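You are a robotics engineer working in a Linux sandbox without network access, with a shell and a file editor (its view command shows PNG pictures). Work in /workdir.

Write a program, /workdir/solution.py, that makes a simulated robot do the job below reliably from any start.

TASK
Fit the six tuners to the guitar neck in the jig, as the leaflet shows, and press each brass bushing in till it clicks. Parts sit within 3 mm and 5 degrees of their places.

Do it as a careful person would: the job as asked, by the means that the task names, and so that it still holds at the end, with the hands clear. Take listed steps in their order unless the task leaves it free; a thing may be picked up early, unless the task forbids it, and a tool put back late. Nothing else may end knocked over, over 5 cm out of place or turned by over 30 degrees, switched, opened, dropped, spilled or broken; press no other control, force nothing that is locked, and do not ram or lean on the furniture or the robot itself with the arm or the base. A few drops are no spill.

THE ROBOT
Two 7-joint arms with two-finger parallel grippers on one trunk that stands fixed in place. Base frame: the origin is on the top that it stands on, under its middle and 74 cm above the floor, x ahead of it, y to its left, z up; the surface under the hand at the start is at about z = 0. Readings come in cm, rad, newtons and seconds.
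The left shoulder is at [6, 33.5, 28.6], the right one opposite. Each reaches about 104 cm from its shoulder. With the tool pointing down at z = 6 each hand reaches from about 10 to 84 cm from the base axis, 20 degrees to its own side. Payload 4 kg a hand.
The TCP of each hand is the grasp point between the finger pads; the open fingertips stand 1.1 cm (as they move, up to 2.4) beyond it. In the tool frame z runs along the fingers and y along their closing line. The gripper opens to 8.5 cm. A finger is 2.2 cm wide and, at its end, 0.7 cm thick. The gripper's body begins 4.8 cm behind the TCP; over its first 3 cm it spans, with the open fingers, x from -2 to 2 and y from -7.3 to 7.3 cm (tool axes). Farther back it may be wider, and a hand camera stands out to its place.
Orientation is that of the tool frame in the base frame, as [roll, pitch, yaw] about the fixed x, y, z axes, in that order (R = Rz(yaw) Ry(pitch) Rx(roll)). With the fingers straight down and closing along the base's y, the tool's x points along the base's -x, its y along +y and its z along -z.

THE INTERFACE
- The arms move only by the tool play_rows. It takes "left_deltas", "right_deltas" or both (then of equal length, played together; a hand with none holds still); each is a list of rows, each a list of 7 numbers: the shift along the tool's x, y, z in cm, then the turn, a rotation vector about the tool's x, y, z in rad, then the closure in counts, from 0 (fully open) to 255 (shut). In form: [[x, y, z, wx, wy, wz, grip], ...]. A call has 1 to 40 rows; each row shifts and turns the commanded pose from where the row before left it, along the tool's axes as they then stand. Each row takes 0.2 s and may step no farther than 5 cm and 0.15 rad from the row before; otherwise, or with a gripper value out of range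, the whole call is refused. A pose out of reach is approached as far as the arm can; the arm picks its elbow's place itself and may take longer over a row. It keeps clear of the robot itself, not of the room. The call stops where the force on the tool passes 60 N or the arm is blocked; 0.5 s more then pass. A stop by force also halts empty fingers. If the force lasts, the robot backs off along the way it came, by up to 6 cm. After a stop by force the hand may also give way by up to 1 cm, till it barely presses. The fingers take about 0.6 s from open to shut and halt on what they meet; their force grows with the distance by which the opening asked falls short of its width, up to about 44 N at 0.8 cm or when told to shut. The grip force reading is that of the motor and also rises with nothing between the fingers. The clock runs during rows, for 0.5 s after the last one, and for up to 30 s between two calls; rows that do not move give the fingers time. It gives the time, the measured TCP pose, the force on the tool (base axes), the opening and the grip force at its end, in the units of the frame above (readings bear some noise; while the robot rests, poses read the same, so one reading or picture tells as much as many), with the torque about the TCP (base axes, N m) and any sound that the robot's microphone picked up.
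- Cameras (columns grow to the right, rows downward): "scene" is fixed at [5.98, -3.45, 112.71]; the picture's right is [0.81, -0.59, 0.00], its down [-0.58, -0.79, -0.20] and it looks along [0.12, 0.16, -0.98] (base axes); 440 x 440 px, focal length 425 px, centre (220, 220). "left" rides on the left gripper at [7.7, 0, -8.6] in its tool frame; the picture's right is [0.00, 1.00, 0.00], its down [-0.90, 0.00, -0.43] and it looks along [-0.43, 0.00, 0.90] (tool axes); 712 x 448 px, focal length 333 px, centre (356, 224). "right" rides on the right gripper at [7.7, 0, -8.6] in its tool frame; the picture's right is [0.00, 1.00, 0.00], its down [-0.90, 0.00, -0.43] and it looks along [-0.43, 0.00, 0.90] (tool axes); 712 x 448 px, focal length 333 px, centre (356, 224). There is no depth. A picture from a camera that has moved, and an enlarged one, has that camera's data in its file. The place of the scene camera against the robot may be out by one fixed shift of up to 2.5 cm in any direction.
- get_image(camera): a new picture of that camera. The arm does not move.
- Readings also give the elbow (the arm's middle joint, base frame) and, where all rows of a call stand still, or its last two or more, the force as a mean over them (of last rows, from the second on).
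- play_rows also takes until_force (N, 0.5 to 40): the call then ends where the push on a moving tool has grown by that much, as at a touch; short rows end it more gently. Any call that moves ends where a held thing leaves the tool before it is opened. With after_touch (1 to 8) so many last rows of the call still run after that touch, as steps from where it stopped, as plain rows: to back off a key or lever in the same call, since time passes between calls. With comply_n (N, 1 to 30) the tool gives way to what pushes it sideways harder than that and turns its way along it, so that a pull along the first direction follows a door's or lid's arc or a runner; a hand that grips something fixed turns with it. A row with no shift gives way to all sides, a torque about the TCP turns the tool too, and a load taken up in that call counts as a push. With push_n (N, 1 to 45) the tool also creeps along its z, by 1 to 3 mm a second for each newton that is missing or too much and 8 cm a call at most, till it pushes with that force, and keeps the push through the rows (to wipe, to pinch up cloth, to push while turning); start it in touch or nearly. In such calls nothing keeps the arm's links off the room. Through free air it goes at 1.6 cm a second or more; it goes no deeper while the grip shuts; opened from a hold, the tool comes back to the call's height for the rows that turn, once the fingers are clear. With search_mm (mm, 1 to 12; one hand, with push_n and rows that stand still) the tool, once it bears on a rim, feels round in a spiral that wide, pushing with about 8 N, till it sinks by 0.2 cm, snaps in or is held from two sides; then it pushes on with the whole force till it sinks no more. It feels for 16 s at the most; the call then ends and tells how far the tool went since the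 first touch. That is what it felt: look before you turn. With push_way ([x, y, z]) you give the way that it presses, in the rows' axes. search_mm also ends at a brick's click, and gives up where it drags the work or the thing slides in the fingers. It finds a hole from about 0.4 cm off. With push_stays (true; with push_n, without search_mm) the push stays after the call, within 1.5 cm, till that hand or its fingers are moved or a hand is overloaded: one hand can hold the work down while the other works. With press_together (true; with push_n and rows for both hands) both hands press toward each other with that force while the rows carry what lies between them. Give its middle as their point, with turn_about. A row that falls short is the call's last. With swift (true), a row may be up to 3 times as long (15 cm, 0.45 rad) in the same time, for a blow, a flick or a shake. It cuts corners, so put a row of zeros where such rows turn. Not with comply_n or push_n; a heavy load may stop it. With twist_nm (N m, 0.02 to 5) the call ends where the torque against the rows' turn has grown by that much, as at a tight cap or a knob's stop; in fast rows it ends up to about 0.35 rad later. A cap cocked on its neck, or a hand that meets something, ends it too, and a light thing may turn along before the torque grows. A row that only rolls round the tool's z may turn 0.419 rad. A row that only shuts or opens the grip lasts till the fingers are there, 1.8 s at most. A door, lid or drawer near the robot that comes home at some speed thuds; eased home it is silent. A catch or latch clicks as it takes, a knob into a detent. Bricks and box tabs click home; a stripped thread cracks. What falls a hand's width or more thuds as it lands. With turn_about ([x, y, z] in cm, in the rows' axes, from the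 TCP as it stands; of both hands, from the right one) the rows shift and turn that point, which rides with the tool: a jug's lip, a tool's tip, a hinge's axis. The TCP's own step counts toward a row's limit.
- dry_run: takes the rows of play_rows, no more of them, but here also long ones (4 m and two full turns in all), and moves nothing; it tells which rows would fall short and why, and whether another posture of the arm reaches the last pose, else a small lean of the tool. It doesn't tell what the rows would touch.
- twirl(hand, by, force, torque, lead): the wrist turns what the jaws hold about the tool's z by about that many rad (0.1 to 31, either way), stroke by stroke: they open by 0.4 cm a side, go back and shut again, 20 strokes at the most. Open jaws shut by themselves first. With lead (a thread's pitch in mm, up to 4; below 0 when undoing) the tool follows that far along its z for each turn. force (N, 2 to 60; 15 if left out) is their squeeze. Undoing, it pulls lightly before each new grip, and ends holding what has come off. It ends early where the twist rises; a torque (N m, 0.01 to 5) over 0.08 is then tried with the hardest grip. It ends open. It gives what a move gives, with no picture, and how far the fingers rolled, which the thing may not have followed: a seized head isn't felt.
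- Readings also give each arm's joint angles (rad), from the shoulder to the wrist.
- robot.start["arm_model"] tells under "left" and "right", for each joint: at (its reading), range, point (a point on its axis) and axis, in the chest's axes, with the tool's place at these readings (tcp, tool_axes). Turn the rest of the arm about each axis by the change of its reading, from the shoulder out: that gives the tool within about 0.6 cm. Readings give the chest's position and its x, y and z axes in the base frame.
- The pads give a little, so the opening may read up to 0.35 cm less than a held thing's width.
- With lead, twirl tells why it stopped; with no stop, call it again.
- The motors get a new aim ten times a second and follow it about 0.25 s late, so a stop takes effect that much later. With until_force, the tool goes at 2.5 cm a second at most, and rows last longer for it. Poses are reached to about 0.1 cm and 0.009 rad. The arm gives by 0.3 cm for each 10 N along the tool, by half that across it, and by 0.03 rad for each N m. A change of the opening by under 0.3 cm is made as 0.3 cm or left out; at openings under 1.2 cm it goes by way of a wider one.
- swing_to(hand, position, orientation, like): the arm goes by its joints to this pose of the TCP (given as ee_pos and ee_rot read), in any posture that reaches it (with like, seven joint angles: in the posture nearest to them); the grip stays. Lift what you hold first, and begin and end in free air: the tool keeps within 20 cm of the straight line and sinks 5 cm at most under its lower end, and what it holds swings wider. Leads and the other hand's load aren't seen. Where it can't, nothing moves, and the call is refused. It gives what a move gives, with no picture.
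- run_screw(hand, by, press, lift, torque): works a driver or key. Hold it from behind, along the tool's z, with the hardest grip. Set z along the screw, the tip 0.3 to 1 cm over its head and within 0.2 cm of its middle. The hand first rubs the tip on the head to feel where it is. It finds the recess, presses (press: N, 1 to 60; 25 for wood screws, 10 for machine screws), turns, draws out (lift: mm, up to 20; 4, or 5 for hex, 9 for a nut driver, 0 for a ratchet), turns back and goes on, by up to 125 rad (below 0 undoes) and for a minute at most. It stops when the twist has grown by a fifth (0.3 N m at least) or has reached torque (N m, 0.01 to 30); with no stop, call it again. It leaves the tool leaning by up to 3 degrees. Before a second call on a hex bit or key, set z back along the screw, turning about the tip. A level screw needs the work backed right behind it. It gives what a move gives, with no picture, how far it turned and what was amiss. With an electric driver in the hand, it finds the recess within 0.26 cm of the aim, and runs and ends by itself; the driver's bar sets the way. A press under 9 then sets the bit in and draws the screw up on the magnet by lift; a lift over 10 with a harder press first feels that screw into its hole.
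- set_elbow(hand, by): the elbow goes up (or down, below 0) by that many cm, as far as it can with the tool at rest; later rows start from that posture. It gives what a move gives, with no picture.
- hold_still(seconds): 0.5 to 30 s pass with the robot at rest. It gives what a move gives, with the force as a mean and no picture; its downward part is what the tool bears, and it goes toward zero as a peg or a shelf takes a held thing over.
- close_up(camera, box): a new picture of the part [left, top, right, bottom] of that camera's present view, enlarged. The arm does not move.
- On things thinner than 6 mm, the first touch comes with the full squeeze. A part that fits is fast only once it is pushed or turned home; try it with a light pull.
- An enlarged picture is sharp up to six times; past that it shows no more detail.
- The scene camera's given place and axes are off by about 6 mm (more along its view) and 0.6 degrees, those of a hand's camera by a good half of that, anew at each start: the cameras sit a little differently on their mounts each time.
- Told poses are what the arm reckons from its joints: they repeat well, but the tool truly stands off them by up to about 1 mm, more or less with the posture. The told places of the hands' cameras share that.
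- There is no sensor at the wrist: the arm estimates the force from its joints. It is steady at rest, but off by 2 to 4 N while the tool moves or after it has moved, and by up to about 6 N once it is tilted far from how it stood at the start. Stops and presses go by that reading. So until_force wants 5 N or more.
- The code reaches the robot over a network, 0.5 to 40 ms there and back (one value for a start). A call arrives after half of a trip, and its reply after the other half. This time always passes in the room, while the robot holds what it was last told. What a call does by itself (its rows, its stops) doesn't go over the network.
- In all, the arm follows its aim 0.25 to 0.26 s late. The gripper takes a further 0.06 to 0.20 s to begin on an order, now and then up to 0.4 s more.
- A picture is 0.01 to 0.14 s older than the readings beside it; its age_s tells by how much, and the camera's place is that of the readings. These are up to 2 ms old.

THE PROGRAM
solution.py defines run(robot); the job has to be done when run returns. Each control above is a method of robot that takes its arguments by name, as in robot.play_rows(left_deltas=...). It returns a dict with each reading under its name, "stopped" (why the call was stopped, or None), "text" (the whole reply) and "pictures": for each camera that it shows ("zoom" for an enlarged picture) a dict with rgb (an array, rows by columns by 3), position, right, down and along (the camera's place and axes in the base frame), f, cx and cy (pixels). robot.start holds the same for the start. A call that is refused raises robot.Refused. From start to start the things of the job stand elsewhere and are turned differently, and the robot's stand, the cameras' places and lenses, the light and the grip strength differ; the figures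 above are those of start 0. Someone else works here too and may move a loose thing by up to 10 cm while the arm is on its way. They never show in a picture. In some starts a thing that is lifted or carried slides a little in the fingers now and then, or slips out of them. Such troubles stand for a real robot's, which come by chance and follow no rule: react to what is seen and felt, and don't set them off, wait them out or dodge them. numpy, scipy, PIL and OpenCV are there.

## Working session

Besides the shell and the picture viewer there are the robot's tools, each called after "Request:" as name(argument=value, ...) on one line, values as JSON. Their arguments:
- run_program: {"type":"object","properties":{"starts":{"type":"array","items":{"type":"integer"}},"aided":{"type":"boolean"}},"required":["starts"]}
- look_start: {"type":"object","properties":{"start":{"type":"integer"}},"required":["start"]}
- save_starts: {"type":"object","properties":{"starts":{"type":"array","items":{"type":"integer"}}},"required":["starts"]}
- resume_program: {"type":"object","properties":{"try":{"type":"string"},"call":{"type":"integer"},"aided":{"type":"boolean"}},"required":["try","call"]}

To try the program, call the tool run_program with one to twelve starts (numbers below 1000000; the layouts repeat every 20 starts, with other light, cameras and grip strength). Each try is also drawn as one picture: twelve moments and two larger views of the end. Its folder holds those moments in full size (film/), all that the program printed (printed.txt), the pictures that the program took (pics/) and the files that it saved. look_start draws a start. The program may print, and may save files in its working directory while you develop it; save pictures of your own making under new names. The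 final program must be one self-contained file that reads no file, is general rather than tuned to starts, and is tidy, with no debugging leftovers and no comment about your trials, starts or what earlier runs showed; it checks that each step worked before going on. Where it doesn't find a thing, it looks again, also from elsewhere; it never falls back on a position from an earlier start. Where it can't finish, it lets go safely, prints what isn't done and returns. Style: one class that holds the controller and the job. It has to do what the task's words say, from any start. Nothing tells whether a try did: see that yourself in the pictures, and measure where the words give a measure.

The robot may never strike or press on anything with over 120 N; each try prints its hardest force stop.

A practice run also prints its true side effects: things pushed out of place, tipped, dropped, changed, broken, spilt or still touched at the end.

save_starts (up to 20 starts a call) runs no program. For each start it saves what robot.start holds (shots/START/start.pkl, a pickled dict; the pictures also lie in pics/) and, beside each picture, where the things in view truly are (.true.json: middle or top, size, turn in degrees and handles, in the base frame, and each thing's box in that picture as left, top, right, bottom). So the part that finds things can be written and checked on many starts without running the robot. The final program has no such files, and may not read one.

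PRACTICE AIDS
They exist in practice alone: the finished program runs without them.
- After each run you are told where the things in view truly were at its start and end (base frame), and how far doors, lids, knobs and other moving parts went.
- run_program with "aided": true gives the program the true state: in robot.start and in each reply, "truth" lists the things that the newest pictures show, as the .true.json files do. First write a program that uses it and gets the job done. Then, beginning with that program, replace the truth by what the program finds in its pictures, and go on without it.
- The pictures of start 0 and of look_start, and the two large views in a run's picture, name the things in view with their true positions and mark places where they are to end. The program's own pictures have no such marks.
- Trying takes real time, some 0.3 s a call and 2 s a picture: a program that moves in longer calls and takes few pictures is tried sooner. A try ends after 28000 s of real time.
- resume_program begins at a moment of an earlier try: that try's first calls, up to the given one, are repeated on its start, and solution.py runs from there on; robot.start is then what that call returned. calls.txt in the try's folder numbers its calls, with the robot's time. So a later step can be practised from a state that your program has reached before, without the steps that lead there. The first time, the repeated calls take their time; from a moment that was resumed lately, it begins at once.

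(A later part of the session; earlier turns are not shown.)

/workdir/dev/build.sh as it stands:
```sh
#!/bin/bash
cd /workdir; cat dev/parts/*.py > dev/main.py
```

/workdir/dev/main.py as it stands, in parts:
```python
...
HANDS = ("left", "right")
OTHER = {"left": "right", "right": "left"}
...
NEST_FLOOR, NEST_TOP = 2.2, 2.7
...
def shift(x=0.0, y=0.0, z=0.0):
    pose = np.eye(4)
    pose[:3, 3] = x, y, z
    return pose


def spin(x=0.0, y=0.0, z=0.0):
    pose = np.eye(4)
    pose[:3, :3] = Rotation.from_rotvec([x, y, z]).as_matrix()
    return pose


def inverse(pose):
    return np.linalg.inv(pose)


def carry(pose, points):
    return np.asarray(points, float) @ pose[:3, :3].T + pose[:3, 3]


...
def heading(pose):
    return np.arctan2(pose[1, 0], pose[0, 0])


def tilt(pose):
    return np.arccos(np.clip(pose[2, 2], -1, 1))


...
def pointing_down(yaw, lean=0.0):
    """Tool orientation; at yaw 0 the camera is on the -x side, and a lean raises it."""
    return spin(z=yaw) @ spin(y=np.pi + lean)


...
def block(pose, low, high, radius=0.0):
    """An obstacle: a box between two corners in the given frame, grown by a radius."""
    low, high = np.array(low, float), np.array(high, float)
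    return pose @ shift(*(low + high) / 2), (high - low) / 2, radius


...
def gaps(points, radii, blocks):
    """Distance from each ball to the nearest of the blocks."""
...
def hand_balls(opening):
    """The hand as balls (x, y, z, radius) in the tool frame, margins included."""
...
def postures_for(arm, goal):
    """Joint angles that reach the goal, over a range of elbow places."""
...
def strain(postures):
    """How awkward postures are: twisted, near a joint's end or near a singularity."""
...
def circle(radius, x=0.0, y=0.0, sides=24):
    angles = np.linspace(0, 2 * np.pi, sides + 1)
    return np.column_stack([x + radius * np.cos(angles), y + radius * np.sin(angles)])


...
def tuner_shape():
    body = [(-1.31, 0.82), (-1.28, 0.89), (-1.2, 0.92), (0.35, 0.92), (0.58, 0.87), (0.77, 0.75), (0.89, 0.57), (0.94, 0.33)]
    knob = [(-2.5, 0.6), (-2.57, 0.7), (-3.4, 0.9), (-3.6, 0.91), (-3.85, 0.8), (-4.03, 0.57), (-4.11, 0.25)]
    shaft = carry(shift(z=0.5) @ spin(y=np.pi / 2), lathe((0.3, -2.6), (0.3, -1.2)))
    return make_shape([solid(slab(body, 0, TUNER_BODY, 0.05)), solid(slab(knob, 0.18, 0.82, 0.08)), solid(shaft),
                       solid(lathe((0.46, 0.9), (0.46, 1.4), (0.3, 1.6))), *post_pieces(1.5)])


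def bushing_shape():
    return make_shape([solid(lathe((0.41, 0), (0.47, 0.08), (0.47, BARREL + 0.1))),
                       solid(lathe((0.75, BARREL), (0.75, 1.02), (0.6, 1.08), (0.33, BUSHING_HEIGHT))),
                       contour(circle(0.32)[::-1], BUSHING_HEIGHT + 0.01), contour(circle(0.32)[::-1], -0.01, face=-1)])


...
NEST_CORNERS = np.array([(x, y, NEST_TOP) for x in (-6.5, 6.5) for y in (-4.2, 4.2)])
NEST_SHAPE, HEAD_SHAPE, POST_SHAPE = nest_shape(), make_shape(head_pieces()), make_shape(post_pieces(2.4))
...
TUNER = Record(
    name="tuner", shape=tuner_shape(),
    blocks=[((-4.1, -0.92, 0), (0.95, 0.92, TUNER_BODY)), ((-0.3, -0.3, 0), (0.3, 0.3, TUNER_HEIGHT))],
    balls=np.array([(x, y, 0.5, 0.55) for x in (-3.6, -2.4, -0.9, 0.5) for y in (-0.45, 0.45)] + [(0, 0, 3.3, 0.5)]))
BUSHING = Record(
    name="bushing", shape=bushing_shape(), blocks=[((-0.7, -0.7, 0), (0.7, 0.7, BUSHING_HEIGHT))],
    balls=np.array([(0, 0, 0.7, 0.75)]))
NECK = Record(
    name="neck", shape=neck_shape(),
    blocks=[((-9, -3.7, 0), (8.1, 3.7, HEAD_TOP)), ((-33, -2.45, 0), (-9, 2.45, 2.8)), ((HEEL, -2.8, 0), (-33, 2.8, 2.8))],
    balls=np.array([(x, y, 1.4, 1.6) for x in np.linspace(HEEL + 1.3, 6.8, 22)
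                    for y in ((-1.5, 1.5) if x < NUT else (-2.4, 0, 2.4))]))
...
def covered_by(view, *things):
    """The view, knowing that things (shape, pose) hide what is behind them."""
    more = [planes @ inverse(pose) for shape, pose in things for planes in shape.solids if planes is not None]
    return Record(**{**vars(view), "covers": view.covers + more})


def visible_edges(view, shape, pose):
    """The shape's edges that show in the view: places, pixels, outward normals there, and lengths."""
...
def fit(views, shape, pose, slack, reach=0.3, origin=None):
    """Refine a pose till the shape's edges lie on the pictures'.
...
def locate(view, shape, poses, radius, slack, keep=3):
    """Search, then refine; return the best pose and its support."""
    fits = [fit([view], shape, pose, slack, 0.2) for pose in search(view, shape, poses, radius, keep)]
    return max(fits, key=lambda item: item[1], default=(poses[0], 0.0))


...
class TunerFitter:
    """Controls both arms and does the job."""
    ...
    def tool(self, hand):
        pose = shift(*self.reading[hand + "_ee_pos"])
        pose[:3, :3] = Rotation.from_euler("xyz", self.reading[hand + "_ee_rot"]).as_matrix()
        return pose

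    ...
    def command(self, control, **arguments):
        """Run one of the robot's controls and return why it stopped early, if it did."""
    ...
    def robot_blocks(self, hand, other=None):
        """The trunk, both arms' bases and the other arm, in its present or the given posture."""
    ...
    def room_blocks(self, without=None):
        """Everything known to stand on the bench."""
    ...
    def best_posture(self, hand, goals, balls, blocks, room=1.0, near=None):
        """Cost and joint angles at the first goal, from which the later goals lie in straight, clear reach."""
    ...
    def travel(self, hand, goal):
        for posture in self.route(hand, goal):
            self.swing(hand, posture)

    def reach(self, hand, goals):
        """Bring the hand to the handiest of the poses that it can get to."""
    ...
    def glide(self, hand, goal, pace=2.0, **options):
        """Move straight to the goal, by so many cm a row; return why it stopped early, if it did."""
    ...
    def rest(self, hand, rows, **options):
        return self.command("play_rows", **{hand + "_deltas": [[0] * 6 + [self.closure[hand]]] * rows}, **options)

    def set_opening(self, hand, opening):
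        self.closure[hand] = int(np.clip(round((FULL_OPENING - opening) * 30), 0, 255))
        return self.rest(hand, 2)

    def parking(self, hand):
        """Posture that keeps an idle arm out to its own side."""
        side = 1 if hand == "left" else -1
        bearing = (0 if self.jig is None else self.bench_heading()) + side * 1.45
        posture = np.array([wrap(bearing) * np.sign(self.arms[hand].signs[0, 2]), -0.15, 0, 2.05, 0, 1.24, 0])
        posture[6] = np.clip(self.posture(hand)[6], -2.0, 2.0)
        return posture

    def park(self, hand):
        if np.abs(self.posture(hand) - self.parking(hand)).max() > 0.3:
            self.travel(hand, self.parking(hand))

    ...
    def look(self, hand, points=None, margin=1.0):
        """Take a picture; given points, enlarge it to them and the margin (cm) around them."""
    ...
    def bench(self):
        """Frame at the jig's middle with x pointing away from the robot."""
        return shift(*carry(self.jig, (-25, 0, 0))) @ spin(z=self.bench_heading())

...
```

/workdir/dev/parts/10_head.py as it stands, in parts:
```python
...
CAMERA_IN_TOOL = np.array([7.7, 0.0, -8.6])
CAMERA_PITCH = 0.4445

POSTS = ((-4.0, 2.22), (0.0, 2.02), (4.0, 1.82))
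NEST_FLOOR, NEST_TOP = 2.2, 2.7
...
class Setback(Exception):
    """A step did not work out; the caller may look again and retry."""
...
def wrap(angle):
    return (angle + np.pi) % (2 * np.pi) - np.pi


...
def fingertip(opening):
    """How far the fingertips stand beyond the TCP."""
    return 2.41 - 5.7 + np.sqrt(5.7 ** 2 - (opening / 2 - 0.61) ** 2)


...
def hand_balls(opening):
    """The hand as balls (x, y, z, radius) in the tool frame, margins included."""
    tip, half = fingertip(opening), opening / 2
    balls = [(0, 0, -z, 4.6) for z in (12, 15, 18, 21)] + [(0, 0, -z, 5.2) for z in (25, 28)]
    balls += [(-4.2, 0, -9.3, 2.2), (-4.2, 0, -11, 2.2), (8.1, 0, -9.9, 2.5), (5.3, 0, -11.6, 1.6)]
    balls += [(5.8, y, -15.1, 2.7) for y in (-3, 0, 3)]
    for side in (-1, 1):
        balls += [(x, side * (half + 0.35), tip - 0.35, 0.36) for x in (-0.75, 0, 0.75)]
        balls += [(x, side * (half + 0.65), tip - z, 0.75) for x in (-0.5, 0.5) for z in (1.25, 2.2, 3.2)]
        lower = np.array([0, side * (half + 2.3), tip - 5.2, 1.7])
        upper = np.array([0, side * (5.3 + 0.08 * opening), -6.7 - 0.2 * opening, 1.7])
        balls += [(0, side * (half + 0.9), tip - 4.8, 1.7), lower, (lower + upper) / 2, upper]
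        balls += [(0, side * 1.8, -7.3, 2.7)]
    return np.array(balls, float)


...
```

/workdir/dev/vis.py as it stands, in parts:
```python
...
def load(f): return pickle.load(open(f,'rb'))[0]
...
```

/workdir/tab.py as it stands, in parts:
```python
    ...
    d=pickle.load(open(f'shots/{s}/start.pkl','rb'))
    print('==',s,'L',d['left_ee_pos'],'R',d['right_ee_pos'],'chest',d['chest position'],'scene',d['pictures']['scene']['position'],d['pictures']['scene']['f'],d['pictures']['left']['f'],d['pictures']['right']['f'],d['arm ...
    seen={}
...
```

View /workdir/pics/a.png

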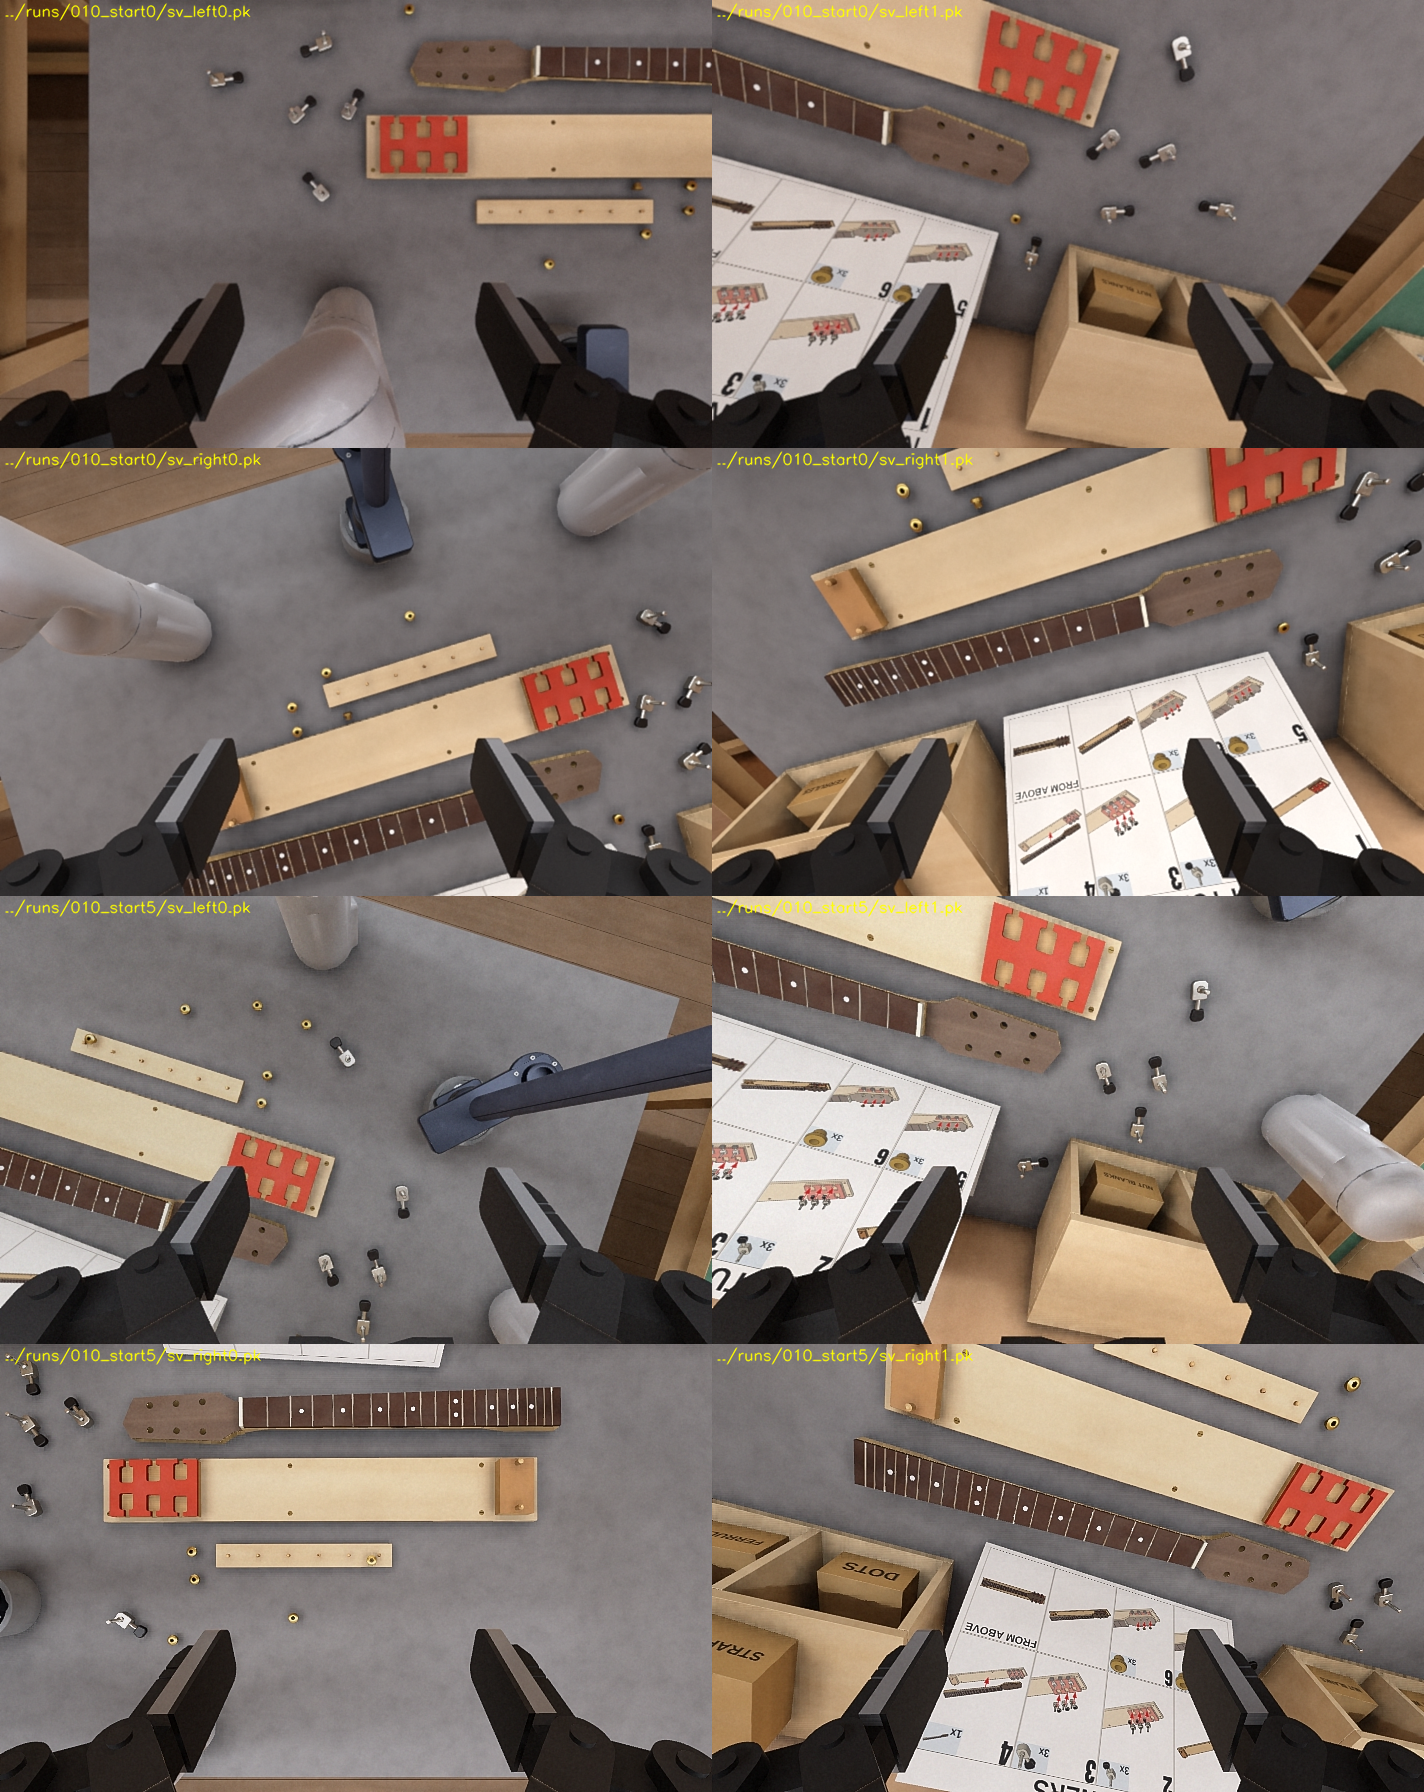

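```bash
cd /workdir; cat > dev/parts/60_handle.py <<'E'
    # ------------------------------------------------------------ handling

    def plan_move(self, part, targets, hands=HANDS):
        """Choose hand, grip and postures to take the part to one of the targets."""
        blocks = self.room_blocks(without=part)
        known = {}

        def postures(hand, tool):
            key = hand, tool.round(3).tobytes()
            if key not in known:
                others = self.robot_blocks(hand, self.parking(OTHER[hand]))
                balls = hand_balls(2.0)
                known[key] = None
                if gaps(carry(tool, balls[:, :3]), balls[:, 3], others).min() > 0.3:
                    known[key] = self.best_posture(hand, [shift(z=HOVER) @ tool, tool], balls, blocks + others)
            return known[key]

        def room(tool, opening):
            balls = hand_balls(opening)
            return min(gaps(carry(shift(z=z) @ tool, balls[:, :3]), balls[:, 3], blocks).min() for z in (0, 2, 4))

        best = None
        for grip in grips_for(part):
            if best and grip.cost + 1.0 > best.cost:
                break
            take = part.pose @ grip.pose
            opening = next((grip.width + play for play in (1.6, 0.8) if room(take, grip.width + play) > 0.04), None)
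            if opening is None:
                continue
            for target in targets:
                put = target @ grip.pose
                if room(put, grip.width + 0.8) < 0.04:
                    continue
                for hand in hands:
                    start = postures(hand, take)
                    end = start and postures(hand, put)
                    if end:
                        cost = grip.cost + start[0] + end[0] + 0.15 * np.abs(end[1] - start[1]).max()
                        if not best or cost < best.cost:
                            best = Record(cost=cost, hand=hand, grip=grip, opening=opening, target=target,
                                          start=start[1], end=end[1])
        return best
E
cat > solution.py <<'E'
import sys
sys.path.insert(0,'/workdir/dev')
from main import *
import pickle,time
np.set_printoptions(precision=3,suppress=True,linewidth=170)
def ps(T): return '%s yaw %.2f tilt %.2f'%(T[:3,3].round(3),np.degrees(heading(T)),np.degrees(tilt(T)))
n=[0]
def save(v,*things):
    im=v.rgb.astype(np.uint8).copy()
    for (shape,pose),col in zip(things,[(0,255,255),(0,255,0),(255,0,255),(255,255,0)]*20):
        for p in visible_edges(v,shape,pose).pixels: cv2.circle(im,tuple(np.round(p*16).astype(int).tolist()),10,col,-1,cv2.LINE_AA,4)
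    cv2.imwrite('o%02d.png'%n[0],im[...,::-1]); pickle.dump((v,[p for _,p in things]),open('o%02d.pk'%n[0],'wb')); n[0]+=1
def run(robot):
    s=pickle.load(open('/workdir/shots/0/start.pkl','rb'))
    cur=robot.start
    class R: start=s
    j=TunerFitter(R); j.robot=robot
    j.command('hold_still',seconds=.5)
    j.jig=shift(32.15,21.03)@spin(z=np.pi/2)
    j.mount['left']=np.array([.0267,-.0307,-.1266,0,-.0055,.0009]); j.mount['right']=np.array([-.1057,-.1439,-.0283,.008,.0087,-.002])
    B=j.bench()
    j.furniture=[block(B,(24,-150,0),(60,150,27))]
    j.park('right')
    hand='left'
    for (x,y,a),slot,gy in (((26.2,37.3,131),(4,1.82),np.radians(-70)),((38.1,39.3,45),(0,2.02),np.radians(70))):
        P=shift(x,y)@spin(z=np.radians(a+90))@shift(1.6)
        G=shift(z=2.9)@pointing_down(gy)@shift(z=-1.5)
        j.set_opening(hand,2.2)
        j.reach(hand,[shift(z=6)@P@G])
        v=j.look(hand,carry(P,TUNER.balls[:,:3]),1.5)
        P,sup=locate(v,TUNER.shape,[P@spin(z=d) for d in (-.1,0,.1)],1,(1,.1,.02,.3)); print('hover',ps(P),sup); save(v,(TUNER.shape,P))
        print(' free',ps(fit([v],TUNER.shape,P,(1,1,.02,.3),.15)[0]))
        j.glide(hand,shift(z=2.3)@P@G); j.rest(hand,2)
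        v2=j.look(hand,carry(P,TUNER.balls[:,:3]),1.0)
        P,sup=fit([v2],TUNER.shape,P,(1,.1,.02,.3),.2); print('near',ps(P),sup); save(v2,(TUNER.shape,P))
        print(' free',ps(fit([v2],TUNER.shape,P,(1,1,.02,.3),.15)[0]),'both',ps(fit([v,v2],TUNER.shape,P,(1,1,.02,.3),.15)[0]))
        print(j.glide(hand,P@G,1,until_force=8), ps(inverse(P@G)@j.tool(hand)))
        j.set_opening(hand,0); print(j.reading['text'])
        H=inverse(j.tool(hand))@P
        j.glide(hand,shift(z=7)@j.tool(hand)); j.rest(hand,1)
        v=j.look(hand,carry(j.tool(hand)@H,TUNER.balls[:,:3]),1.0)
        Q,sup=fit([v],TUNER.shape,j.tool(hand)@H,(.3,.1,.1,.2),.3); save(v,(TUNER.shape,Q)); print('in hand change',ps(inverse(j.tool(hand)@H)@Q),sup)
        H=inverse(j.tool(hand))@Q
        print('H',ps(H))
        S=shift(*slot,NEST_FLOOR)@spin(z=-np.pi/2)
        J=j.jig
        j.reach(hand,[shift(z=5)@J@S@inverse(H)])
        for h in (1.0,1.0,1.0):
            v=j.look(hand,carry(J,NEST_CORNERS),0.5)
            Q,sup=fit([v],TUNER.shape,j.tool(hand)@H,(.3,.1,.1,.2),.2)
            J,sup2=fit([covered_by(v,(TUNER.shape,Q))],NEST_SHAPE,j.jig,(.3,.3,.01,.02),.3)
            save(v,(TUNER.shape,Q),(NEST_SHAPE,J))
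            H=inverse(j.tool(hand))@Q
            print('rel',ps(inverse(J@S)@Q),sup,'nest',ps(J),sup2,'H',ps(H))
            j.glide(hand,shift(z=h)@J@S@inverse(H),1.5); j.rest(hand,2)
        print(j.glide(hand,shift(z=-1.4)@j.tool(hand),.25,until_force=6), ps(inverse(J@S)@j.tool(hand)@H))
        j.set_opening(hand,1.6)
        j.glide(hand,shift(z=5)@j.tool(hand)); j.rest(hand,1)
        v=j.look(hand,carry(J,NEST_CORNERS),0.5)
        J,sup2=fit([covered_by(v,(TUNER.shape,J@S))],NEST_SHAPE,j.jig,(.3,.3,.01,.02),.3)
        Q,sup=fit([v],TUNER.shape,J@S,(.3,.02,.1,.2),.2); save(v,(TUNER.shape,Q),(NEST_SHAPE,J))
        print('final',ps(inverse(J@S)@Q),sup,sup2)
        j.parts.append(Record(kind=TUNER,pose=Q))
E
rm dev/parts/60_handle.py.bak 2>/dev/null; dev/build.sh
```

```text
(no output)
```

Request:
resume_program(try="010_start0", call=21)

```text
start 0: the program crashed; ended at 49 s after 2 calls; force stops 0; side effects: none; picture: runs/011_start0/film.png
truly, at the start (base frame, cm): fretted guitar neck middle [44.2, -10.2, 1.4], turned -92.0 degrees; tuner middle [47.7, 37.3, 1.9], turned -159.0 degrees; tuner middle [26.2, 37.3, 1.9], turned 131.0 degrees; tuner middle [38.1, 39.3, 1.9], turned 45.0 degrees; tuner middle [58.3, 26.9, 1.9], turned -90.0 degrees; tuner middle [38.9, 31.6, 1.9], turned 60.0 degrees; tuner middle [42.8, 51.0, 1.9], turned 9.0 degrees; brass bushing middle [53.4, 22.9, 0.6], turned 84.0 degrees; brass bushing middle [26.1, -20.3, 0.6], turned 69.0 degrees; brass bushing middle [26.0, -12.1, 0.7], turned 88.0 degrees; fret wire carton middle [65.2, 60.0, 4.2], turned -88.0 degrees; nut blanks carton middle [65.2, 42.0, 4.2], turned -93.0 degrees; leaflet middle [66.2, -0.3, 13.3], turned -91.0 degrees
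truly, at the end (base frame, cm): fretted guitar neck middle [44.2, -10.2, 1.4], turned -92.0 degrees; tuner middle [47.7, 37.3, 1.9], turned -159.0 degrees; tuner middle [26.2, 37.3, 1.9], turned 131.0 degrees; tuner middle [38.1, 39.3, 1.9], turned 45.0 degrees; tuner middle [58.3, 26.9, 1.9], turned -90.0 degrees; tuner middle [38.9, 31.6, 1.9], turned 60.0 degrees; tuner middle [42.8, 51.0, 1.9], turned 9.0 degrees; brass bushing middle [53.4, 22.9, 0.6], turned 84.0 degrees; nut blanks carton middle [65.2, 42.0, 4.2], turned -93.0 degrees; leaflet middle [66.2, -0.3, 13.3], turned -91.0 degrees
Traceback (most recent call last):
  File "solution.py", line 29, in run
    j.reach(hand,[shift(z=6)@P@G])
    ~~~~~~~^^^^^^^^^^^^^^^^^^^^^^^
  File "/workdir/dev/main.py", line 752, in reach
    raise Setback(f"the {hand} hand cannot get there")
main.Setback: the left hand cannot get there
```

```bash
cd /workdir; python - <<'E'
import sys,pickle
sys.path.insert(0,'/workdir/dev')
from main import *
np.set_printoptions(precision=2,suppress=True,linewidth=170)
s=pickle.load(open('/workdir/shots/0/start.pkl','rb'))
class R: start=s
j=TunerFitter(R); print(j.arms['left'].limits)
J=shift(32.15,21.03)@spin(z=np.pi/2)
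for (x,y,a),slot in (((26.2,37.3,131),(4,1.82)),((38.1,39.3,45),(0,2.02))):
  for gy in (-70,-35,0,35,70):
    P=shift(x,y)@spin(z=np.radians(a+90))@shift(1.6)
    G=shift(z=2.9)@pointing_down(np.radians(gy))@shift(z=-1.5)
    S=shift(*slot,NEST_FLOOR)@spin(z=-np.pi/2)
    print(gy,[ (lambda q: q[np.argmin(strain(q))] if len(q) else None)(postures_for(j.arms['left'],shift(z=6)@T@G)) for T in (P,J@S)])
E
```

```text
[[-3.05  3.05]
 [-2.2   2.2 ]
 [-3.05  3.05]
 [ 0.03  2.53]
 [-3.05  3.05]
 [-2.04  2.04]
 [-3.05  3.05]]
-70 [None, array([ 0.38,  0.2 ,  0.08,  2.36, -0.03,  0.58, -2.2 ])]
-35 [None, array([ 0.97,  0.24,  0.78,  2.38, -0.29,  0.61, -2.49])]
0 [None, array([-0.31,  0.28, -0.74,  2.34,  0.33,  0.62,  2.45])]
35 [None, array([ 0.38,  0.2 ,  0.08,  2.36, -0.03,  0.58,  2.25])]
70 [None, array([ 0.38,  0.2 ,  0.08,  2.36, -0.03,  0.58,  1.64])]
-70 [array([-0.2 ,  0.36,  0.05,  2.21, -0.03,  0.57,  2.28]), array([ 0.52,  0.22,  0.07,  2.33, -0.03,  0.59, -2.34])]
-35 [array([-0.2 ,  0.36,  0.05,  2.21, -0.03,  0.57,  1.67]), array([ 1.05,  0.26,  0.72,  2.34, -0.29,  0.62, -2.64])]
0 [array([-0.2 ,  0.36,  0.05,  2.21, -0.03,  0.57,  1.06]), array([ 0.52,  0.22,  0.07,  2.33, -0.03,  0.59,  2.72])]
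35 [array([-0.2 ,  0.36,  0.05,  2.21, -0.03,  0.57,  0.45]), array([ 0.52,  0.22,  0.07,  2.33, -0.03,  0.59,  2.11])]
70 [array([-0.2 ,  0.36,  0.05,  2.21, -0.03,  0.57, -0.16]), array([ 0.52,  0.22,  0.07,  2.33, -0.03,  0.59,  1.5 ])]
```

```bash
cd /workdir; python - <<'E'
import re
p='dev/parts/20_shapes.py'; s=open(p).read()
s=s.replace('''    name="tuner", shape=tuner_shape(),
''','''    name="tuner", shape=tuner_shape(), holds=[(2.9, 0.6, (0.9, 0.5, 0.25))],
''').replace('''    name="bushing", shape=bushing_shape(), blocks=''','''    name="bushing", shape=bushing_shape(), holds=[(0.87, 1.5, (0.45, 0.3, 0.15)), (0.25, 0.95, (0.35, 0.2, 0.1))],
    blocks=''')
open(p,'w').write(s)
p='dev/parts/10_head.py'; s=open(p).read()
s=s.replace('CAMERA_PITCH = 0.4445\n','CAMERA_PITCH = 0.4445\nHOVER = 6.0\n')
s=s.replace('''        balls += [(x, side * (half + 0.35), tip - 0.35, 0.36) for x in (-0.75, 0, 0.75)]
''','''        balls += [(x, side * (half + 0.35), tip - 0.35, 0.35) for x in (-0.75, 0, 0.75)]
        balls += [(x, side * (half + 0.35), tip - 0.1, 0.1) for x in (-1.0, 1.0)]
''')
open(p,'w').write(s)
E
cat > dev/parts/25_grips.py <<'E'
def grips_for(part):
    """Ways to hold a tuner or bushing as it lies, the best first.

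    The jaws close level and square to the part's axis.  Each way has tool poses in the
    part's frame, from a deep and central hold to one by the fingertips' corner.
    """
    up = part.pose[2, :3]
    standing = abs(up[2]) > 0.95
    yaws = np.radians(np.arange(-180, 180, 15)) if standing else wrap(np.arctan2(up[1], up[0]) + np.array([0, np.pi]))
    solids = [planes for planes in part.kind.shape.solids if planes is not None]
    grips = []
    for lean in np.radians(np.arange(-180, 180, 15 if standing else 6)):
        for yaw in yaws:
            turned = pointing_down(yaw, lean)
            slant = np.pi - tilt(part.pose @ turned)
            for z, width, bites in part.kind.holds if slant < 1.08 else ():
                tip = fingertip(width)
                pads = [(x, side * (width / 2 + 0.09), tip) for x in np.linspace(-1.1, 1.1, 9) for side in (-1, 1)]
                poses = [shift(z=z) @ turned @ shift(aside, 0, bite - tip)
                         for aside in (0, 0.35, -0.35, 0.6, -0.6) for bite in bites]
                poses = [pose for pose in poses if all(
                    (carry(pose, pads) @ planes[:, :3].T + planes[:, 3]).max(1).min() > 0.07 for planes in solids)]
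                hidden = 0.25 * yaw ** 2 if part.kind is TUNER else 1.5 - width
                grips.append(Record(poses=poses, width=width, cost=2.5 * slant ** 2 + 0.4 * slant + hidden))
    return sorted(grips, key=lambda grip: grip.cost)


E
cat > dev/parts/60_handle.py <<'E'
    # ------------------------------------------------------------ handling

    def plan_move(self, part, targets):
        """Choose the hand, grip and postures that take the part to one of the targets."""
        blocks = self.room_blocks(without=part)
        others = {hand: self.robot_blocks(hand, self.parking(OTHER[hand])) for hand in HANDS}
        known = {}

        def remembered(function):
            def wrapper(tool, *arguments):
                key = (function, (tool.round(3) + 0.0).tobytes(), *arguments)
                if key not in known:
                    known[key] = function(tool, *arguments)
                return known[key]
            return wrapper

        @remembered
        def room(tool, opening):
            balls = hand_balls(opening)
            points = np.array([carry(step, balls[:, :3]) for step in (tool, shift(z=2) @ tool, tool @ shift(z=-2.5))])
            return (gaps(points, balls[:, 3], blocks) - np.clip(-0.15 * balls[:, 2], 0, 0.5)).min()

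        @remembered
        def posture(tool, hand, taking):
            start = tool @ shift(z=-HOVER) if taking else shift(z=HOVER) @ tool
            return self.best_posture(hand, [start, tool], hand_balls(2.0), blocks + others[hand])

        best = None
        for grip in grips_for(part):
            if best and grip.cost + 0.3 > best.cost:
                break
            takes = [(pose, grip.width + play) for play in (1.6, 0.7) for pose in grip.poses
                     if room(part.pose @ pose, grip.width + play) > 0.06]
            for target, extra in targets:
                pose, opening = next((take for take in takes if room(target @ take[0], grip.width + 0.6) > 0.04), (None, 0))
                for hand in HANDS if opening else ():
                    start = posture(part.pose @ pose, hand, True)
                    end = start and posture(target @ pose, hand, False)
                    if end:
                        cost = (grip.cost + extra + start[0] + end[0] + 0.15 * np.abs(end[1] - start[1]).max()
                                + 0.1 * takes.index(next(take for take in takes if take[0] is pose)))
                        if not best or cost < best.cost:
                            best = Record(cost=cost, hand=hand, grip=pose, width=grip.width, opening=opening,
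                                          target=target, start=start[1], end=end[1])
        return best

    def outline(self, part):
        return carry(part.pose, part.kind.shape.edges[::7, :3])

    def take(self, part, plan):
        """Look at the part from close by, grip it and lift it."""
        hand, shape = plan.hand, part.kind.shape
        self.park(OTHER[hand])
        self.set_opening(hand, plan.opening)
        self.travel(hand, plan.start)
        view = self.look(hand, self.outline(part), 1.5)
        turns = [part.pose @ spin(z=turn) for turn in ((0, -0.15, 0.15) if part.kind is TUNER else (0,))]
        part.pose, support = locate(view, shape, turns, 1.2, (1, 0.1, 0.03, 0.3))
        self.note("hover", view, (shape, part.pose), support=support)
        if support < 0.45:
            part.pose = None
            raise Setback(f"the {part.kind.name} is not where it was")
        self.glide(hand, part.pose @ plan.grip @ shift(z=-2.5))
        self.rest(hand, 1)
        view = self.look(hand, self.outline(part), 0.8)
        part.pose, support = fit([view], shape, part.pose, (0.5, 0.1, 0.03, 0.3), 0.2)
        self.note("near", view, (shape, part.pose), support=support)
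        stopped = self.glide(hand, part.pose @ plan.grip, 1.0, until_force=8)
        if stopped:
            self.glide(hand, self.tool(hand) @ shift(z=-3))
            raise Setback(f"the fingers met something: {stopped}")
        self.set_opening(hand, 0)
        print("grip", self.opening(hand), self.reading[hand + "_finger_force"], ps(inverse(part.pose @ plan.grip) @ self.tool(hand)))
        if not plan.width - 0.4 < self.opening(hand) < plan.width + 0.2:
            self.let_go(hand, plan.opening)
            raise Setback(f"the grip on the {part.kind.name} failed")
        part.hand, part.in_hand, self.held = hand, inverse(self.tool(hand)) @ part.pose, part
        self.glide(hand, shift(z=4) @ self.tool(hand))

    def let_go(self, hand, opening, rise=HOVER):
        if self.held is not None and self.held.hand == hand:
            self.held.pose, self.held = self.tool(hand) @ self.held.in_hand, None
        self.set_opening(hand, opening)
        self.glide(hand, shift(z=rise) @ self.tool(hand))

    def see_held(self, view):
        """Refine how the part sits in the fingers; return its pose."""
        part = self.held
        tool = self.tool(part.hand)
        pose, support = fit([view], part.kind.shape, tool @ part.in_hand, (0.3, 0.08, 0.1, 0.2), 0.2)
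        print("  held", ps(inverse(tool @ part.in_hand) @ pose), round(support, 2))
        part.in_hand = inverse(tool) @ pose
        return pose

    def seat_tuner(self, part, seat):
        plan = self.plan_move(part, [(self.jig @ seat, 0)])
        print("plan", plan.hand, round(plan.cost, 2), ps(plan.grip @ spin(y=np.pi)), plan.start.round(2), plan.end.round(2))
        hand = plan.hand
        self.take(part, plan)
        self.travel(hand, plan.end)
        for attempt in range(4):
            view = self.look(hand, carry(self.jig, NEST_CORNERS), 0.3)
            pose = self.see_held(view)
            others = [(TUNER.shape, other.pose) for other in self.parts if other.kind is TUNER and other is not part and other.pose is not None]
            jig, support = fit([covered_by(view, (TUNER.shape, pose), *others)], NEST_SHAPE, self.jig, (0.3, 0.3, 0.01, 0.02), 0.3)
            self.note("over", view, (TUNER.shape, pose), (NEST_SHAPE, jig), support=support)
            off = inverse(jig @ seat) @ pose
            print("  off", ps(off))
            if attempt and np.hypot(*off[:2, 3]) < 0.035 and abs(heading(off)) < 0.015:
                break
            self.glide(hand, shift(z=1.0) @ jig @ seat @ inverse(part.in_hand), 1.5)
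            self.rest(hand, 1)
        stopped = self.glide(hand, shift(z=-off[2, 3] - 0.4) @ self.tool(hand), 0.25, until_force=6)
        print("  down", stopped, ps(inverse(jig @ seat) @ self.tool(hand) @ part.in_hand))
        self.let_go(hand, 1.5, 4.5)
        self.rest(hand, 1)
        view = self.look(hand, carry(self.jig, NEST_CORNERS), 0.3)
        jig, support = fit([covered_by(view, (TUNER.shape, part.pose), *others)], NEST_SHAPE, jig, (0.3, 0.3, 0.01, 0.02), 0.3)
        pose, support = fit([view], TUNER.shape, jig @ seat, (0.3, 0.03, 0.1, 0.2), 0.2)
        self.note("final", view, (TUNER.shape, pose), (NEST_SHAPE, jig), support=support)
        print("  final", ps(inverse(jig @ seat) @ pose))
        part.pose = self.jig @ seat

E
cat > dev/dbg.py <<'E'
import sys,pickle,time,json,glob
sys.path.insert(0,'/workdir/dev')
import main
from main import *
np.set_printoptions(precision=3,suppress=True,linewidth=170)
def ps(T): return '%s y%.1f t%.1f'%(T[:3,3].round(2),np.degrees(heading(T)),np.degrees(tilt(T)))
main.ps=ps
class Dbg(TunerFitter):
    n=0
    def note(self,tag,v,*things,support=0):
        im=v.rgb.astype(np.uint8).copy()
        for (shape,pose),col in zip(things,[(0,255,255),(0,255,0),(255,0,255),(255,255,0)]*20):
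            for p in visible_edges(v,shape,pose).pixels: cv2.circle(im,tuple(np.round(p*16).astype(int).tolist()),10,col,-1,cv2.LINE_AA,4)
        cv2.putText(im,'%d %s %.2f'%(self.n,tag,support),(4,16),0,.55,(255,255,0),1,cv2.LINE_AA)
        cv2.imwrite('o%03d.jpg'%self.n,im[...,::-1],[1,92]); w=dict(vars(v)); w['rgb']=v.rgb.astype(np.uint8); del w['tone']
        pickle.dump((w,[p for _,p in things],tag),open('o%03d.pk'%self.n,'wb'))
        print(' ',self.n,tag,' | '.join(ps(p) for _,p in things),round(support,2)); self.n+=1
    def save_state(self,name):
        d={k:v for k,v in vars(self).items() if k not in('robot','reading')}
        pickle.dump(d,open(name+'.state','wb')); print('state',name,'t',self.reading['t'])
    @classmethod
    def load(cls,robot,f):
        j=cls.__new__(cls); vars(j).update(pickle.load(open(f,'rb'))); j.robot=robot
        for p in j.parts: p.kind={k.name:k for k in (TUNER,BUSHING,NECK)}[p.kind.name]
        j.reading=robot.start
        if 'left_ee_pos' not in j.reading: j.command('hold_still',seconds=.5)
        return j
E
cat > solution.py <<'E'
import sys
sys.path.insert(0,'/workdir/dev')
from dbg import *
def run(robot):
    s=pickle.load(open('/workdir/shots/0/start.pkl','rb'))
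    class R: start=s
    j=Dbg(R); j.robot=robot
    j.command('hold_still',seconds=.5)
    j.jig=shift(32.15,21.03)@spin(z=np.pi/2)
    j.mount['left']=np.array([.0267,-.0307,-.1266,0,-.0055,.0009]); j.mount['right']=np.array([-.1057,-.1439,-.0283,.008,.0087,-.002])
    B=j.bench()
    j.furniture=[block(np.eye(4),(56,-23,0),(90,22,8)),block(np.eye(4),(61,-23,0),(90,22,16)),block(np.eye(4),(66,-23,0),(90,22,27)),block(np.eye(4),(57,32,0),(90,72,17))]
    j.parts=[Record(kind=TUNER,pose=shift(x,y)@spin(z=np.radians(a+90))@shift(1.6)) for x,y,a in ((26.2,37.3,131),(38.1,39.3,45),(38.9,31.6,60),(47.7,37.3,-159),(42.8,51,9),(58.3,26.9,-90))]
    j.parts.append(Record(kind=NECK,pose=shift(44.2,-10.2)@spin(z=np.radians(88))@shift(24.75)))
    seats=[shift(x,side*y,NEST_FLOOR)@spin(z=-side*np.pi/2) for side in (1,-1) for x,y in POSTS]
    for p,seat in zip(j.parts,seats):
        t=time.time()
        try: j.seat_tuner(p,seat)
        except Setback as e: print(e); break
        print('real',time.time()-t,'sim',j.reading['t'])
    j.save_state('tuners')
E
dev/build.sh
```

```text
(no output)
```

Request:
resume_program(try="010_start0", call=21)

```text
start 0: the program crashed; ended at 235 s after 145 calls; force stops 0; side effects: none; picture: runs/012_start0/film.png
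truly, at the start (base frame, cm): fretted guitar neck middle [44.2, -10.2, 1.4], turned -92.0 degrees; tuner middle [47.7, 37.3, 1.9], turned -159.0 degrees; tuner middle [26.2, 37.3, 1.9], turned 131.0 degrees; tuner middle [38.1, 39.3, 1.9], turned 45.0 degrees; tuner middle [58.3, 26.9, 1.9], turned -90.0 degrees; tuner middle [38.9, 31.6, 1.9], turned 60.0 degrees; tuner middle [42.8, 51.0, 1.9], turned 9.0 degrees; brass bushing middle [53.4, 22.9, 0.6], turned 84.0 degrees; brass bushing middle [26.1, -20.3, 0.6], turned 69.0 degrees; brass bushing middle [26.0, -12.1, 0.7], turned 88.0 degrees; fret wire carton middle [65.2, 60.0, 4.2], turned -88.0 degrees; nut blanks carton middle [65.2, 42.0, 4.2], turned -93.0 degrees; leaflet middle [66.2, -0.3, 13.3], turned -91.0 degrees
truly, at the end (base frame, cm): fretted guitar neck middle [44.2, -10.2, 1.4], turned -92.0 degrees; tuner middle [36.0, 17.4, 4.1], turned 94.0 degrees; tuner middle [28.4, 16.6, 4.1], turned -89.0 degrees; tuner middle [28.6, 21.0, 3.9], turned -91.0 degrees; tuner middle [58.3, 26.9, 1.9], turned -90.0 degrees; tuner middle [28.9, 25.0, 3.9], turned -90.0 degrees; tuner middle [35.8, 21.5, 4.1], turned 97.0 degrees; leaflet middle [66.2, -0.3, 13.3], turned -91.0 degrees; nut blanks carton middle [65.2, 42.0, 4.2], turned -93.0 degrees
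 t1.2 0.65
  25 over [34.41 17.13  3.11] y179.7 t1.3 | [32.15 21.04 -0.01] y90.2 t0.2 0.71
  off [-0.02 -0.09  0.93] y-0.5 t1.2
  held [ 0.07  0.   -0.02] y0.9 t0.8 0.68
  26 over [34.32 17.08  3.16] y-178.9 t1.1 | [32.13 21.04  0.01] y90.2 t0.2 0.72
  off [ 0.05 -0.05  0.97] y1.0 t1.0
  down stopped in row 5 (left hand): the force on the tool changed by as much as was asked; the commanded pose now lies on the row's line, as far along as the tool got [-0.01  0.04  0.47] y-0.0 t0.1
  27 final [34.3  16.85  2.41] y-174.4 t10.0 | [32.09 21.05  0.01] y90.2 t0.6 0.54
  final [0.05 0.2  0.24] y5.3 t9.7
real 26.8520724773407 sim 202.3
plan left 0.63 [-0.   0.   4.4] y0.0 t0.0 [-0.47  0.52  0.03  1.91 -0.03  0.71  1.93] [ 0.44  0.29  0.06  2.22 -0.03  0.63 -0.37]
  28 hover [42.5  52.57  0.17] y99.1 t0.8 0.67
  29 near [42.49 52.57  0.2 ] y99.0 t1.1 0.71
grip 0.6 42.0 [ 0.04  0.03 -0.06] y-0.1 t0.3
  held [ 0.08  0.06 -0.09] y0.9 t2.5 0.74
  30 over [34.08 21.02  8.02] y-179.1 t2.2 | [32.13 21.06  0.01] y90.2 t0.2 0.67
  off [0.08 0.02 5.82] y0.7 t2.4
  held [-0.02  0.    0.  ] y-0.1 t1.9 0.86
  31 over [34.14 21.03  3.27] y179.8 t1.9 | [32.17 21.05  0.  ] y90.2 t0.3 0.74
  off [0.07 0.01 1.08] y-0.3 t1.7
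  held [-0.    0.01  0.05] y0.4 t1.5 0.82
  32 over [34.34 21.06  3.23] y-179.3 t1.9 | [32.15 21.03 -0.01] y90.1 t0.4 0.75
  off [-0.16 -0.04  1.04] y0.6 t1.5
  held [ 0.   -0.04 -0.04] y-0.4 t0.4 0.84
  33 over [34.06 21.09  3.15] y179.7 t0.8 | [32.14 21.06 -0.02] y90.1 t0.4 0.74
  off [ 0.11 -0.05  0.98] y-0.4 t0.5
  down stopped in row 4 (left hand): the force on the tool changed by as much as was asked; the commanded pose now lies on the row's line, as far along as the tool got [-0.02  0.05  0.52] y0.1 t0.1
  34 final [34.07 21.07  2.35] y-178.8 t5.6 | [32.15 21.05 -0.01] y90.2 t0.3 0.41
  final [ 0.11 -0.02  0.16] y1.0 t5.7
real 25.150687217712402 sim 234.9
Traceback (most recent call last):
  File "solution.py", line 18, in run
    try: j.seat_tuner(p,seat)
         ~~~~~~~~~~~~^^^^^^^^
  File "/workdir/dev/main.py", line 993, in seat_tuner
    print("plan", plan.hand, round(plan.cost, 2), ps(plan.grip @ spin(y=np.pi)), plan.start.round(2), plan.end.round(2))
                  ^^^^^^^^^
AttributeError: 'NoneType' object has no attribute 'hand'
```

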